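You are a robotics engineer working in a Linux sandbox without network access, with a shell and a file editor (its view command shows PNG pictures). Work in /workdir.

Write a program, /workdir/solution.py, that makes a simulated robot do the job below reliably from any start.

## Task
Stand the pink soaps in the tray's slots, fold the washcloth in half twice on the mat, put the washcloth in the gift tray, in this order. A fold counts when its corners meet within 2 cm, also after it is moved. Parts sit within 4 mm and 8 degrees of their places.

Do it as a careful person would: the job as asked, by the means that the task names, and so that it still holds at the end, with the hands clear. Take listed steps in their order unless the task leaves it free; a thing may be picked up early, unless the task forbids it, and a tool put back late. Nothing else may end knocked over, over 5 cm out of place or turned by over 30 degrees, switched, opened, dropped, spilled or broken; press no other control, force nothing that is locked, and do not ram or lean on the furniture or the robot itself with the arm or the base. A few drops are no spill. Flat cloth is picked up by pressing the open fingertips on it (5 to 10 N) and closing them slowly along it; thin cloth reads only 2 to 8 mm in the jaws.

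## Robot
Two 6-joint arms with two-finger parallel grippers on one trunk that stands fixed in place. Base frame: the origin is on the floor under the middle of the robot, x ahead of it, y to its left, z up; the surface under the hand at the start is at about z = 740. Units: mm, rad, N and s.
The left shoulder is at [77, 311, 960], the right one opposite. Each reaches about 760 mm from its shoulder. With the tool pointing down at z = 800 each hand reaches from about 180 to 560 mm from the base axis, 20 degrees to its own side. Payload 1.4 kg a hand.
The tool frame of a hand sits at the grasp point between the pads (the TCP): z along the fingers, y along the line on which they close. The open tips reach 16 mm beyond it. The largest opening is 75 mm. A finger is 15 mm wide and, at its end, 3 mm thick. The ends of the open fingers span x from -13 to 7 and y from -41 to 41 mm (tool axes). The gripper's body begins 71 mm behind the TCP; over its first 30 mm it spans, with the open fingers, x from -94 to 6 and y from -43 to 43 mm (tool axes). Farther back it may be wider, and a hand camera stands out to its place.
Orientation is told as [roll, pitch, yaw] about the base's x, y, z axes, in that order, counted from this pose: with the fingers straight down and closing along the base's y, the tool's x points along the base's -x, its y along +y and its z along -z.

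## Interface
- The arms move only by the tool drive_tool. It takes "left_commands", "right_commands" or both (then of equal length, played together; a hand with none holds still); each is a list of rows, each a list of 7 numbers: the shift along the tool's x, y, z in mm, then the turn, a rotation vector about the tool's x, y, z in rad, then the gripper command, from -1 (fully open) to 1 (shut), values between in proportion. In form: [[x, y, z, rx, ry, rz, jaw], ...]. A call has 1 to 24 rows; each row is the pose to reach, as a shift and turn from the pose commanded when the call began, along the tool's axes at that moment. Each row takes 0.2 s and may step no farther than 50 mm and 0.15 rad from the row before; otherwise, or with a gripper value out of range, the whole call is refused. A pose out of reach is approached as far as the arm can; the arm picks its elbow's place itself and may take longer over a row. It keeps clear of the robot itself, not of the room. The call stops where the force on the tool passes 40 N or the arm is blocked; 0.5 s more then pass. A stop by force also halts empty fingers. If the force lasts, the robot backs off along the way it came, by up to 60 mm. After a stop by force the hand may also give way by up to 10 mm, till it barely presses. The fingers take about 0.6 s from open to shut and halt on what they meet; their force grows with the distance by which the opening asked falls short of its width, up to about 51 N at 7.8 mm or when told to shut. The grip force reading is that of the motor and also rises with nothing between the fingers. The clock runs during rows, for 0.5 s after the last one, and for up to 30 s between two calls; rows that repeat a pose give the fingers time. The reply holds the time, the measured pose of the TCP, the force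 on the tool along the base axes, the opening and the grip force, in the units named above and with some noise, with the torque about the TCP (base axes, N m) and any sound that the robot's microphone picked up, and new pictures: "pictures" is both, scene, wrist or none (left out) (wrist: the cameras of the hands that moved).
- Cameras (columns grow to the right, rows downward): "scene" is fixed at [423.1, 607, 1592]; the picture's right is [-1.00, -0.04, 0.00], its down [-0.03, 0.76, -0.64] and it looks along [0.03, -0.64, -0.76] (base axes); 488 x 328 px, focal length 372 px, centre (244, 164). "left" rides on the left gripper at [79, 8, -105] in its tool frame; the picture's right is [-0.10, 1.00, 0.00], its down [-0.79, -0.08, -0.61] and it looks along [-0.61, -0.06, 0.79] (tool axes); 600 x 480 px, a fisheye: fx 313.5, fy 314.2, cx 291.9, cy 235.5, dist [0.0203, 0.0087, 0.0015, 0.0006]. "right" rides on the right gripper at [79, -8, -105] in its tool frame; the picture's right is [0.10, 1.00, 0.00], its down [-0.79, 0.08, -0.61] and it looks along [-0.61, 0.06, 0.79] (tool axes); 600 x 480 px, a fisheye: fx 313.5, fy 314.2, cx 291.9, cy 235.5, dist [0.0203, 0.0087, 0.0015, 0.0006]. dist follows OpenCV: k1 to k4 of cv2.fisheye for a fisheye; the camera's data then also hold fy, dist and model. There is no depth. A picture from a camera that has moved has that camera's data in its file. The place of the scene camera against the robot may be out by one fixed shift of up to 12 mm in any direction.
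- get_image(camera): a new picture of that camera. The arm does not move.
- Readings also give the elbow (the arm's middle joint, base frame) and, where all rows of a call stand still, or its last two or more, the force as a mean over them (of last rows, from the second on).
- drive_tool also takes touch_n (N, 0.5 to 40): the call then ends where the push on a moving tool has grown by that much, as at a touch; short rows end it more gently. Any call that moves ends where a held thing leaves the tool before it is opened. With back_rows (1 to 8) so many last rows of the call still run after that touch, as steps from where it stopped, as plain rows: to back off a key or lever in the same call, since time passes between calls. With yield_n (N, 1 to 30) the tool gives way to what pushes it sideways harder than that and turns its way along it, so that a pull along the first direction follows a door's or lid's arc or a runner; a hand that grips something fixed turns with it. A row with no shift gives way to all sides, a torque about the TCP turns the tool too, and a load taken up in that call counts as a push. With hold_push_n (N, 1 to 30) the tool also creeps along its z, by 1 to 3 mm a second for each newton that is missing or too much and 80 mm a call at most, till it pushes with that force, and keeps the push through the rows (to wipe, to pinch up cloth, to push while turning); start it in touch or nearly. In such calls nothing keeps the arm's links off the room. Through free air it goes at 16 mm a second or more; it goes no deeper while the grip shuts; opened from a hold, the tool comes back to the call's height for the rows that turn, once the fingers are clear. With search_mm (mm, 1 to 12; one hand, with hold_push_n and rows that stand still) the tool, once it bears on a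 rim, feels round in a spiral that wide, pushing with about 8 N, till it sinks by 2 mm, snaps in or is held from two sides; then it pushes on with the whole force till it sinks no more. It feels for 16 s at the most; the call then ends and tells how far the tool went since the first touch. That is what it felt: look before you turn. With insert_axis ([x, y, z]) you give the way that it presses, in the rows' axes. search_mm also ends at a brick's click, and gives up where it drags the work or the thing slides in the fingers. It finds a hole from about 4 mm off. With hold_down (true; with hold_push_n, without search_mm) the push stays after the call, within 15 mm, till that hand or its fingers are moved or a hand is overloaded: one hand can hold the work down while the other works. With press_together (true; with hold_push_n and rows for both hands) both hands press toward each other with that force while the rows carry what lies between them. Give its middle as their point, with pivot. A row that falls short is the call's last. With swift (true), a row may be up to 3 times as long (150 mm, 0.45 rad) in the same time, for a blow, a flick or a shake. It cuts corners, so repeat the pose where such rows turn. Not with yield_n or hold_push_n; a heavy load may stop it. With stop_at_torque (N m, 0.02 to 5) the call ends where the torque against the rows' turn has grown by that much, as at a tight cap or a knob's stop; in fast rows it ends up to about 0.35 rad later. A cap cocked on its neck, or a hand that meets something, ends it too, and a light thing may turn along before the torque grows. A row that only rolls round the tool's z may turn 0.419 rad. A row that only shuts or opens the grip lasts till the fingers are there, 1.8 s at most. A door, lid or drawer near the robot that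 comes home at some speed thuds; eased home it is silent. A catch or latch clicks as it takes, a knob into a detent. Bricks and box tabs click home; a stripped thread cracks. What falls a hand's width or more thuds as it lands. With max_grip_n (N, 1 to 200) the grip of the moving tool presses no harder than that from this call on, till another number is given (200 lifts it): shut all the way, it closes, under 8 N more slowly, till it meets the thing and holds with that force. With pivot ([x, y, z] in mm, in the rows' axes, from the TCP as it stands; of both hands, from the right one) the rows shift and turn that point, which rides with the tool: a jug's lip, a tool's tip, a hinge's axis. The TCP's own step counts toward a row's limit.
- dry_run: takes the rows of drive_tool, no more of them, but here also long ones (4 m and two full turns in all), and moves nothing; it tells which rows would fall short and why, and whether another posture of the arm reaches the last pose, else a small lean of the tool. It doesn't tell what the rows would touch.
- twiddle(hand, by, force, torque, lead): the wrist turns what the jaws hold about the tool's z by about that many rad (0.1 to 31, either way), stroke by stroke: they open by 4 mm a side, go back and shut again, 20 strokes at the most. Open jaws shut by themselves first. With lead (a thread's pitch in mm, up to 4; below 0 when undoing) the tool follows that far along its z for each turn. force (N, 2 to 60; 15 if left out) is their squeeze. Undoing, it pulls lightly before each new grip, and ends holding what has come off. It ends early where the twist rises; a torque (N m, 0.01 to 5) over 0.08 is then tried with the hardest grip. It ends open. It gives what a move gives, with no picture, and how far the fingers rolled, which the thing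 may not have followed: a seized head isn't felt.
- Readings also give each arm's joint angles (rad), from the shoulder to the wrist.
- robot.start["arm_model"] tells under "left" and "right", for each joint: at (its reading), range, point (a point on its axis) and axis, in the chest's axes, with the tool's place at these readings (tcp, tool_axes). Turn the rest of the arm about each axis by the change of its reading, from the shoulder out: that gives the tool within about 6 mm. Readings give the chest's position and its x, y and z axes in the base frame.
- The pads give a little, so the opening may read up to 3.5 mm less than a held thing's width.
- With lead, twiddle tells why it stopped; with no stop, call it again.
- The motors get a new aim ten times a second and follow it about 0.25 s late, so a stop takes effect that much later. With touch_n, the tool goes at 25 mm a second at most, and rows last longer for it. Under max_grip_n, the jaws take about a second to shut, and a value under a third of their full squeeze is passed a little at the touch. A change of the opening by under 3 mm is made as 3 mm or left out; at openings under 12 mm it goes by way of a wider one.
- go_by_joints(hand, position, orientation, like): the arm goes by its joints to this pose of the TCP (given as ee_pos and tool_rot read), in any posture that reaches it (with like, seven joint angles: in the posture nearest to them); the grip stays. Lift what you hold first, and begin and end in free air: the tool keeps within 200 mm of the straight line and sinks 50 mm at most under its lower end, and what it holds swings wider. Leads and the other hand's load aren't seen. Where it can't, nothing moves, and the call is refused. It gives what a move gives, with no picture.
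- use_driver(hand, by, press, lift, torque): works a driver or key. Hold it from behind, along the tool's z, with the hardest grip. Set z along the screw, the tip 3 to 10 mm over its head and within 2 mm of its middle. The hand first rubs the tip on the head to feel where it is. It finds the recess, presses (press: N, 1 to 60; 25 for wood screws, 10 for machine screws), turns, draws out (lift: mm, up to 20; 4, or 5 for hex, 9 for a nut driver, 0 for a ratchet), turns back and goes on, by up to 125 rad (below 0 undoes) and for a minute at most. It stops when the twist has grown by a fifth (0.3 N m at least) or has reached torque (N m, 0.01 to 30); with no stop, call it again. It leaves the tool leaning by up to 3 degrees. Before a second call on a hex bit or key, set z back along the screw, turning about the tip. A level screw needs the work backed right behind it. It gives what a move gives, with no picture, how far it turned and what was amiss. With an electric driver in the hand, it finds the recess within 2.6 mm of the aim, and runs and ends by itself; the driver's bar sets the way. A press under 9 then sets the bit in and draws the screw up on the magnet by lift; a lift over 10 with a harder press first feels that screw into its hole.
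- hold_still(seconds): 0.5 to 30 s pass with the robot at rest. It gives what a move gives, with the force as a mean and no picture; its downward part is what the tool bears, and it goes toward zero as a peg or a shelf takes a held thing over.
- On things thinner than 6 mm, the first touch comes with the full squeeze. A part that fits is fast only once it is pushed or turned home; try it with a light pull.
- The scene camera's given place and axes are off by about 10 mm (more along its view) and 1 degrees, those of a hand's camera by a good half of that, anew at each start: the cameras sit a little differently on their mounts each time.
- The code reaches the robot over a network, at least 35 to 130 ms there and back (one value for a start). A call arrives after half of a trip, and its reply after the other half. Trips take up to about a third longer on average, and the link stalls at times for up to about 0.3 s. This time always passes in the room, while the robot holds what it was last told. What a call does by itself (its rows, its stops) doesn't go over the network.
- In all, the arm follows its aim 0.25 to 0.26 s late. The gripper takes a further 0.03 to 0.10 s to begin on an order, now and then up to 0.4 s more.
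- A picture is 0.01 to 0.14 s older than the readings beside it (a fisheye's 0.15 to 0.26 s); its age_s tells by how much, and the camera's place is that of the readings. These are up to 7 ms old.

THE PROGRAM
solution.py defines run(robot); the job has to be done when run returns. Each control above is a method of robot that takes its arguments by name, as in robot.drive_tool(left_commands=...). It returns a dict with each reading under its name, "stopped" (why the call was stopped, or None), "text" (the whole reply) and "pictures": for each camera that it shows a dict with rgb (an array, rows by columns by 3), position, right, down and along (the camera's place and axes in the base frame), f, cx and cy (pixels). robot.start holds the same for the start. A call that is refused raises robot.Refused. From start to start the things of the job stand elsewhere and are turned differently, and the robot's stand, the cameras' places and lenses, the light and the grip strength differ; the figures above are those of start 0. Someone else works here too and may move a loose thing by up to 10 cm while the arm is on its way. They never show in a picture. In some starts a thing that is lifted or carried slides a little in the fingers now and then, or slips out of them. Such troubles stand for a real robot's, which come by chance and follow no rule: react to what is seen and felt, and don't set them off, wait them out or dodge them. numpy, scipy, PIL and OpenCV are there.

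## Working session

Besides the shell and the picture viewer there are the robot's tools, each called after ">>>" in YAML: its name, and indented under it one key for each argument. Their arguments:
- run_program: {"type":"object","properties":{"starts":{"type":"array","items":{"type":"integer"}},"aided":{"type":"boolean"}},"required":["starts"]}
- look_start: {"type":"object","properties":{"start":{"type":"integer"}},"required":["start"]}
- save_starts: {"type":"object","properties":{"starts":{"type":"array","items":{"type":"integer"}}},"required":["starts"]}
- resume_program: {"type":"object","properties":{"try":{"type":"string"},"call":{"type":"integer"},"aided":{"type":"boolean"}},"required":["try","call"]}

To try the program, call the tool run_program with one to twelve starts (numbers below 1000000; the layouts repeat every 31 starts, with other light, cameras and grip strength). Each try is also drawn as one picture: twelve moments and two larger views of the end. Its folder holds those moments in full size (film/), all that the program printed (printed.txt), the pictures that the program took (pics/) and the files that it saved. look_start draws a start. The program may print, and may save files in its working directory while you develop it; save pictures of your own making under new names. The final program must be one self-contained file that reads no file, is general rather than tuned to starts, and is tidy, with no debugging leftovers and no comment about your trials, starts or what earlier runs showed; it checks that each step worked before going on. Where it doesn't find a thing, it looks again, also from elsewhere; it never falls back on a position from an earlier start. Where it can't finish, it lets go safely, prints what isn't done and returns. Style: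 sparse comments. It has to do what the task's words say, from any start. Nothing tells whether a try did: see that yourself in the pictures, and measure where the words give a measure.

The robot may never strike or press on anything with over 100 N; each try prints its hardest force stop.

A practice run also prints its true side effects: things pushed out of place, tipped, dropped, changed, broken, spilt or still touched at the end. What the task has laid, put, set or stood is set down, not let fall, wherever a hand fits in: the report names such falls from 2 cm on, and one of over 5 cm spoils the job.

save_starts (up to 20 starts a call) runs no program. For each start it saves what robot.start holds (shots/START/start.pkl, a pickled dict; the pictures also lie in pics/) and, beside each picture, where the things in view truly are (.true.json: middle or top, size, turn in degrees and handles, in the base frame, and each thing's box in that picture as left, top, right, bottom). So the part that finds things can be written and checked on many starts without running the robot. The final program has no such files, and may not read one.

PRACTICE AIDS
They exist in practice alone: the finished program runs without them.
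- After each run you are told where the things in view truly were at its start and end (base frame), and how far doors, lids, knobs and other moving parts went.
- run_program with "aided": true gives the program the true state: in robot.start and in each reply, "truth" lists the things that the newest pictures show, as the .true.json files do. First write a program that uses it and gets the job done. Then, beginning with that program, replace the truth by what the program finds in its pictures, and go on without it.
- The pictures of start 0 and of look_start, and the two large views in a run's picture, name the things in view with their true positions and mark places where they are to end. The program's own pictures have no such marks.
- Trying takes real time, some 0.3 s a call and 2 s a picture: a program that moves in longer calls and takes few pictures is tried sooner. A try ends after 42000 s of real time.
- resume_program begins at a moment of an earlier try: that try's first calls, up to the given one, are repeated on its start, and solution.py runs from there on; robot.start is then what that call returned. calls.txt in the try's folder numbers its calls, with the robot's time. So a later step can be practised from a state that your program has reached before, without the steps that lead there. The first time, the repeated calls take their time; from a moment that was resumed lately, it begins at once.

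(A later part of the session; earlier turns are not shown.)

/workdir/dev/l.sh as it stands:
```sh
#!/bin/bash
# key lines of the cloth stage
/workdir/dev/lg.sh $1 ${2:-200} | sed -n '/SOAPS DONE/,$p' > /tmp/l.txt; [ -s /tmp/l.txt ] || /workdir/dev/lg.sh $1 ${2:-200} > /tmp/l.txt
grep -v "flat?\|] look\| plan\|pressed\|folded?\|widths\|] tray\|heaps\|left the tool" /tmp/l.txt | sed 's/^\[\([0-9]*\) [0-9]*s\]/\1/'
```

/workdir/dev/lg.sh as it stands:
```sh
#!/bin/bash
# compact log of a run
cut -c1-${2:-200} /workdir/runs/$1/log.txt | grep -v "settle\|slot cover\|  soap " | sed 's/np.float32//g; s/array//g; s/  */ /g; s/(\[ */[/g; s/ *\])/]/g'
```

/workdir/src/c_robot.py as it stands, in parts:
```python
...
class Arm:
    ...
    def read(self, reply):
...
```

```bash
cd /workdir; cat > dev/sum.py <<'EOF'
# one line per try
import glob,re,sys
for pat in sys.argv[1:]:
  for f in sorted(glob.glob('/workdir/runs/%s*/log.txt'%pat)):
    L=open(f).read().split('\n'); ev=[]
    for l in L:
        m=re.match(r'\[(\d+) (\d+)s\] (.*)',l)
        if not m: continue
        t=m.group(3); sp=re.search(r'span (\d+)',t); sp=sp.group(1) if sp else ''
        if t.startswith('SOAPS DONE'): ev.append('soaps@%s/%ss'%m.group(1,2))
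        elif t.startswith('SPREAD'): ev.append('S')
        elif t.startswith('DRAG'): ev.append('D')
        elif t.startswith('FOLD 1'): ev.append('F1@'+m.group(1))
        elif t.startswith('FOLD 2'): ev.append('F2')
        elif t.startswith('stroked'): ev.append('~')
        elif t.startswith('QUARTER'): ev.append('Q'+sp)
        elif t.startswith('  spread'): ev.append('(%s)'%t.split()[1])
        elif t.startswith('STOW'): ev.append('stow%s@%s'%(sp,m.group(1)))
        elif t.startswith('IN TRAY'): ev.append('T'+sp)
        elif t.startswith('UNFOLD'): ev.append('UNFOLD@'+m.group(1))
        elif t.startswith('SURPRISE'): ev.append('<%s>'%' '.join(t.split()[1:])[:38])
        elif t.startswith('  !'): ev.append('!')
        elif t.startswith(('JAMMED','SITS HIGH','DRAW TRAY')): ev.append(t[:9].strip())
        elif t.startswith('CLOTH DONE'): ev.append('DONE %s z%s'%(sp,sorted(int(z) for z in re.findall(r',(-?\d+)\)',t))))
        elif t.startswith('TROUBLE'): ev.append(t[:60])
    out=[]
    for e in ev:
        if out and out[-1][0]==e: out[-1][1]+=1
        else: out.append([e,1])
    print(f.split('/')[-2].replace('_start','_'),' '.join(e+('x%d'%n if n>1 else '') for e,n in out))
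EOF
python3 dev/sum.py 062; python3 - <<'EOF'
import cv2,numpy as np
ims=[cv2.imread(f'/workdir/runs/062_start{s}/film.png')[600:,700:1220] for s in (26,20,24)]
cv2.imwrite('/workdir/out/a.png',np.hstack(ims))
EOF
```

```text
062_15 DRAW TRAY soaps@233/478s S !x3 Dx2 Sx2 Dx7 Sx2 !x4 S Dx2 Sx3 !x3 <the washcloth was not found>x5 <the washcloth has no corner that a han> <the washcloth was not found>x14 TROUBLE the washcloth could not be folded neatly
062_20 soaps@204/367s S F1@241 ~x3 <a corner of the washcloth can't be mad> ~ F2 Q10 <a corner of the washcloth can't be mad> Q10 (12.2) stow10@438 T9 (5.6) DONE 9 z[7, 12, 18, 33]
062_24 soaps@212/403s Sx2 F1@272 ~x2 F2 Q25 (25.0) ~ (14.5) stow16@407 T17 (16.0) DONE 17 z[7, 11, 16, 27]
062_26 !x36 <the tray is no longer where it was> !x22 <the tray is no longer where it was> ! soaps@295/496s Sx2 F1@357 ! ~x4 ! F2 Q22 (22.8) ~ (17.9) stow19@529 T10 (6.7) DONE 10 z[9, 15, 22, 50]
062_28 !x33 soaps@260/405s Sx2 D S F1@375 ~x2 F2 Q21 (21.1) ~ (14.5) ~ (14.9) ~ (16.2) stow17@538 T13 (8.0) DONE 13 z[7, 12, 18, 26]
062_30 ! <a soap slipped out of the fingers> ! <a soap slipped out of the fingers> soaps@263/508s Sx2 <the washcloth is no longer where it wa> Sx4 F1@405 ~x4 UNFOLD@532 !x2 Sx6 Dx2 Sx2 F1@802 ! ~x3 F2 Q14 (13.8) stow14@936 T14 (8.0) DONE 14 z[7, 12, 17, 32]
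```

```bash
cd /workdir; dev/l.sh 062_start15 190 | grep -v "tray?\|^[0-9]* shut\|^[0-9]* led" | head -70
```

```text
233 SOAPS DONE
242 SPREAD [[319.41, 135.53], [390.8 , -42.23]]
253 ! ["left hand out of reach, approached as far as the arm can: row 4 (row 4: the arm would meet the robot's body; short by 12.0 mm and 0.0 rad)"]
258 ! ['right hand out of reach, approached as far as the arm can: row 6 (row 6: joint 4 at its end (1 is at the shoulder); short by 5.0 mm and 0.017 rad)']
259 ! ['left hand out of reach, approached as far as the arm can: row 5 (row 5: joint 4 at its end (1 is at the shoulder); short by 7.0 mm and 0.035 rad)']
266 DRAG [[289.96, -65.93]]
291 DRAG [[357.66, 52.47]]
312 SPREAD [[360.43, 173.75], [303.16, 67.38]]
337 SPREAD [[585.55, 134.61], [356.74, 139.1]]
362 FLAT C (140,134,4) (137,-135,3) (-136,-140,1) (-137,138,1) span 389
362 DRAG [[402.5 , 228.96]]
384 DRAG [[373.07, -65.62]]
406 DRAG [[352.88, 237.68]]
433 DRAG [[413.23, 61.11]]
455 DRAG [[344.02, 156.71]]
477 DRAG [[423.79, 112.65]]
499 DRAG [[498.78, 100.04]]
521 SPREAD [[389.8 , 184.73], [270.77, 114.59]]
544 SPREAD [[449.26, 180.85], [266.46, 73.73]]
556 ! ["left hand out of reach, approached as far as the arm can: row 16 (row 16: the arm would meet the robot's body; short by 7.0 mm and 0.0 rad)"]
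557 ! ["left hand out of reach, approached as far as the arm can: row 1 (row 1: the arm would meet the robot's body; short by 19.0 mm and 0.0 rad)"]
562 ! ['right hand out of reach, approached as far as the arm can: row 8 (row 8: joint 4 at its end (1 is at the shoulder); short by 28.0 mm and 0.087 rad)']
563 ! ['left hand out of reach, approached as far as the arm can: row 12 (row 12: joint 4 at its end (1 is at the shoulder); short by 8.0 mm and 0.087 rad)']
570 SPREAD [[333.54, 85.76], [313.98, -76.36]]
594 DRAG [[467.02, 221.33]]
616 DRAG [[448.65, 51.76]]
638 SPREAD [[358.16, 228.52], [286.35, 49.22]]
663 SPREAD [[433.09, 226.11], [332.22, 73.77]]
686 SPREAD [[277.83, 163.45], [323.12, -56.42]]
702 ! ["left hand out of reach, approached as far as the arm can: row 4 (row 4: the arm would meet the robot's body; short by 6.0 mm and 0.0 rad)"]
707 ! ['right hand out of reach, approached as far as the arm can: row 4 (row 4: joint 4 at its end (1 is at the shoulder); short by 24.0 mm and 0.07 rad)']
708 ! ['left hand out of reach, approached as far as the arm can: row 3 (row 3: joint 4 at its end (1 is at the shoulder); short by 16.0 mm and 0.035 rad)']
714 SURPRISE the washcloth was not found
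722 SURPRISE the washcloth was not found
729 SURPRISE the washcloth was not found
736 SURPRISE the washcloth was not found
744 SURPRISE the washcloth was not found
753 SURPRISE the washcloth has no corner that a hand can take
760 SURPRISE the washcloth was not found
768 SURPRISE the washcloth was not found
775 SURPRISE the washcloth was not found
782 SURPRISE the washcloth was not found
791 SURPRISE the washcloth was not found
798 SURPRISE the washcloth was not found
806 SURPRISE the washcloth was not found
814 SURPRISE the washcloth was not found
821 SURPRISE the washcloth was not found
829 SURPRISE the washcloth was not found
837 SURPRISE the washcloth was not found
845 SURPRISE the washcloth was not found
852 SURPRISE the washcloth was not found
860 SURPRISE the washcloth was not found
860 TROUBLE the washcloth could not be folded neatly
```

View /workdir/out/a.png

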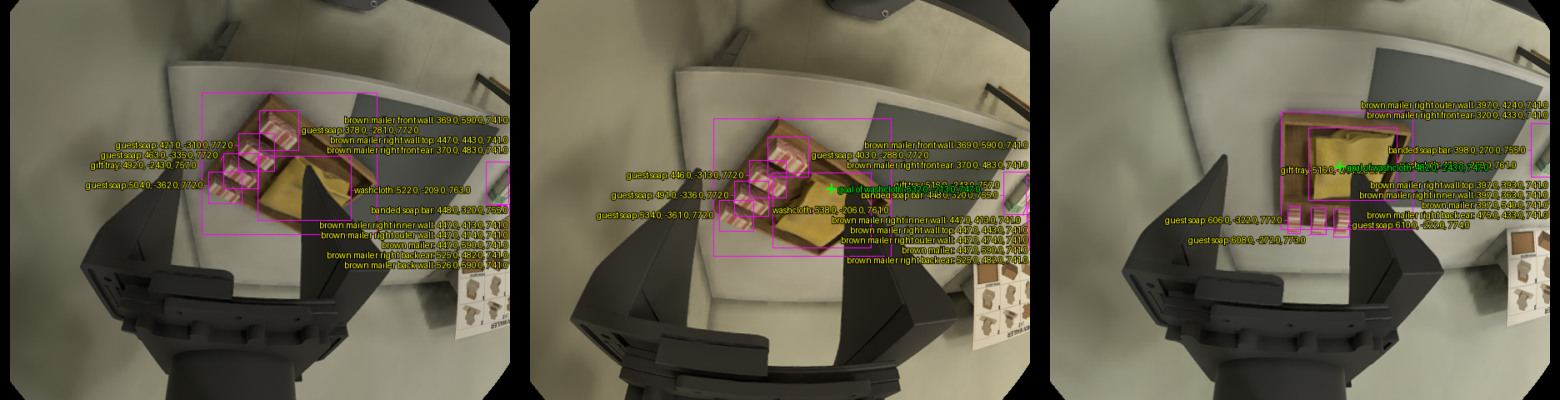

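```bash
cd /workdir; grep "  ! " runs/062_start26/log.txt | sed 's/^\[[0-9]* [0-9]*s\]//' | cut -c1-100 | sed 's/[0-9.]\+/N/g' | sort | uniq -c | sort -rn | head -5; grep "  ! " runs/062_start28/log.txt | sed 's/^\[[0-9]* [0-9]*s\]//' | cut -c1-120 | sed 's/row [0-9.]\+/row N/g' | cut -c1-100| sort | uniq -c | sort -rn | head -5; grep -v "  ! \|settle\|slot cover" runs/062_start26/log.txt | sed -n 1,75p | cut -c1-140
```

```text
     48    ! ['left hand out of reach, approached as far as the arm can: row N (row N: the arm would meet th
      8    ! ['left hand out of reach, approached as far as the arm can: row N (row N: the arm is stretched;
      2    ! ['left hand out of reach, approached as far as the arm can: row N (row N: the arm would meet 
      1    ! ['stopped in row N (right hand): the held thing left the tool; the commanded pose is now the me
      1    ! ['left hand out of reach, approached as far as the arm can: row N (row N: joint N at its end (N
     33    ! ['left hand out of reach, approached as far as the arm can: row N (row N: the arm would meet th
[25 34s] left errors [-0.31 -0.51  2.56] [ 0.43  0.03 -0.04  0.03 -0.06  0.01 -2.   -0.46  0.99] [ -4.3   -0.08 -15.11] [-0.05  0.05  0.05 -
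[45 74s] right errors [ 5.68 -0.4   0.83] [-0.53 -0.55 -0.03 -0.02  0.66  0.03  1.38  0.87 -2.73] [  4.7    5.   -15.05] [-0.94  0.33 -0.04 
[54 93s] tray [ 495.27 -249.37  741.98 -122.18] 905 992 []
[63 111s]   soap [466.06 243.46 768.47] 81.83 True 844 1498 0.92
[63 111s]   soap [585.89 279.32 767.03] 158.79 True 601 1462 0.96
[63 111s]   soap [360.46 226.05 768.86] 68.59 True 399 747 0.95
[63 111s]   soap [340.35 322.8  768.39] 165.78 True 342 796 0.94
[63 111s] heaps [32125, 5150]
[63 111s] PICK slot 3 2.05 right [340.35 322.8  768.39 -14.22] 54.00 50.00
[66 124s] hover [-1.11  2.93  0.21 -0.01  0.02 -1.88] 140 214 0.95
[69 130s] gripped 53.60 [3.74 0.06 1.36 0.06 0.42 0.09]
[70 130s]   pattern [ 0.09 -2.1   0.57  0.    0.    0.  ] 0.90 3481
[70 130s] in hand [-0.03 -2.28  0.55  0.02  0.02 -0.11] 107
[71 132s] PLACE [ 508.64 -368.98  773.59 -122.18] True
[73 138s]   pattern [ 0.47  0.38 -6.34  0.5   0.   -0.  ] 0.97 3011
[73 138s] tray seen [ 1.5   0.5   1.22  0.3  -0.21 -0.39] 166 184
[78 146s] entering [ 1.3  -0.75 14.33] [0.4 0.  0.5]
[79 148s] seated [-3.35  0.   -1.6 ] [-0.1 -0.3  4.3]
[82 151s]   rise 3 [-0.7  -0.19  0.31 -0.13 -0.12  0.41] [(np.float64(0.3), 91, 127), (np.float64(12.2), 12, 127), (np.float64(25.0), 0, 127
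[82 151s] PICK slot 2 2.40 left [466.06 243.46 768.47  81.83] 24.00 15.00
[85 160s] hover [-1.6   0.82 -0.48 -0.01  0.   -0.03] 141 214 0.98
[88 166s] gripped 23.70 [ 0.06  0.22 -0.17 -0.03  0.36 -0.14]
[89 166s]   pattern [-0.21  1.08  0.55  0.    0.    0.  ] 0.78 3422
[89 166s] in hand [ 0.5   1.17  0.44 -0.2   0.    0.23] 76
[90 168s] PLACE [ 360.08 -114.22  769.      0.  ] False
[92 172s]   pattern [-0.86 -0.19 -0.32  0.    0.14  0.  ] 0.91 2609
[94 175s] stood [-4.31  2.62  0.77  0.59  0.42 -0.32]
[96 178s] PICK slot 2 0.16 right [ 355.77 -111.59  769.     -0.32] 24.00 0.00
[99 186s] hover [ 0.98 -1.2  -0.26 -0.   -0.03  0.36] 206 214 0.98
[102 192s] gripped 23.70 [ 1.24 -0.35  1.46  0.29  0.11 -0.1 ]
[103 192s]   pattern [-0.98 -0.21  0.36  0.    0.    0.  ] 0.94 2315
[103 192s] in hand [-1.08 -0.53  0.25 -0.26 -0.04  0.1 ] 130
[104 194s] PLACE [ 466.32 -342.35  773.61   57.82] True
[106 198s]   pattern [ 0.33  0.23 -0.65  0.    0.27 -0.  ] 0.83 2800
[106 198s] tray seen [ 2.92 -1.4  -0.53  0.07 -0.19 -0.79] 224 230
[108 202s] entering [ 0.42  1.91 13.01] [ 0.4 -0.1  1. ]
[109 203s] seated [-0.58  1.81 -0.91] [1.3 0.3 4.4]
[112 206s]   rise 2 [ 0.02 -0.54  1.21  0.68  0.28  0.01] [(np.float64(1.1), 108, 143), (np.float64(1.2), 109, 143), (np.float64(1.3), 109, 
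[112 206s] PICK slot 1 2.39 right [360.46 226.05 768.86  68.59] 24.00 30.00
[114 212s] hover [ 2.15 -0.43 -0.46 -0.01  0.   -1.6 ] 165 214 1.00
[118 220s] gripped 23.70 [ 0.17  0.71 -0.    0.43 -0.19  0.04]
[119 220s]   pattern [-2.12 -0.32  0.01  0.    0.    0.  ] 0.80 3422
[119 220s] in hand [-2.21  0.41 -0.02 -0.24 -0.04 -0.28] 126
[120 222s] PLACE [ 424.   -315.73  773.64   57.82] True
[122 227s]   pattern [-0.62  0.12  0.05  0.   -0.09  0.  ] 0.96 2559
[122 227s] tray seen [ 0.37 -1.61  0.53  0.21  0.1  -0.7 ] 193 221
[125 232s] entering [-1.65 -0.68 10.66] [ 1.4 -2.1 -0.3]
[126 234s] seated [-2.34 -1.41 -0.04] [-3.3 -0.2  7.4]
[129 237s]   rise 1 [ 0.86 -0.61  0.98  0.05  0.6   0.04] [(np.float64(1.0), 105, 143), (np.float64(1.0), 105, 143), (np.float64(1.1), 104, 
[129 237s] PICK slot 0 1.47 left [585.89 279.32 767.03 -21.21] 54.00 55.00
[132 245s] hover [-0.6   2.76  1.6   0.01  0.    0.1 ] 120 214 1.00
[135 251s] gripped 53.60 [ 2.3   1.89  2.48 -0.16 -0.43  0.25]
[136 251s]   pattern [-1.25 -0.94 -0.23  0.    0.    0.  ] 0.91 3481
[136 251s] in hand [-3.26 -2.09 -0.02 -0.02  0.25 -0.01] 111
[137 253s] PLACE [ 381.68 -289.1   773.66 -122.18] True
[139 258s]   pattern [ 1.75 -0.29 -5.    2.95 -0.   -0.  ] 0.92 3027
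[139 258s] tray seen [ 3.48 -0.22  0.93 -0.08 -0.07 -1.67] 141 183
[144 263s] entering [18.52 13.18 37.69] [-1.5  2.1  0.4]
[148 270s]   pattern [ 0.   -0.82 -3.92  1.45 -0.   -0.  ] 0.94 3027
[148 270s] tray seen [-0.54 -0.14  1.35 -0.06  0.23 -1.3 ] 129 181
[153 278s] entering [ 8.08  4.26 23.98] [-0.4  0.3  4.2]
[156 283s]   pattern [-0.97 -1.01 -2.92 -0.17  0.    0.  ] 0.93 3027
[156 283s] tray seen [-0.68 -6.17 -8.2  -0.81  0.34 -0.81] 122 159
[161 289s] entering [27.99 23.22 37.93] [-6.2 10.2  1.8]
[164 292s]   pattern [ 0.8   2.9   7.07 -1.81  0.    0.  ] 0.95 3027
[164 292s] tray seen [-5.78 -7.66 -5.28 -1.08  0.51 -0.97] 129 196
[169 297s] entering [29.38 17.61 50.8 ] [-3.3  6.2 -2.4]
[172 299s]   pattern [ 0.04 -2.06 -3.69  0.24 -0.   -0.  ] 0.97 3027
[172 299s] tray seen [-0.72 -1.45  1.08 -0.08 -0.06 -0.81] 126 165
[177 304s] entering [17.91  9.88 45.25] [-2.9  5.2 -0.1]
[181 307s]   pattern [-0.4   0.43 -0.82 -0.77  0.    0.  ] 0.94 3027
[181 307s] tray seen [-2.04 -3.97 -2.46 -0.63  0.11 -0.58] 118 145
[186 312s] entering [37.53  7.31 55.79] [ 1.1 -1.5 -0.3]
[189 314s]   pattern [ 0.31  0.44  1.21 -0.17  0.    0.  ] 0.93 3027
[189 314s] tray seen [ 7.63 -0.16 -1.97 -0.25 -0.14 -2.11] 27 157
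```

```bash
cd /workdir && wc -l src/*.py && ls
```

```text
   206 src/a_geometry.py
   499 src/b_vision.py
   530 src/c_robot.py
   417 src/d_soaps.py
   189 src/e_cloth_sight.py
   208 src/f_cloth_plan.py
   389 src/g_cloth.py
    20 src/h_main.py
  2458 total
ck
dev
exp
old
out
pics
runs
shots
solution.py
src
start0
```

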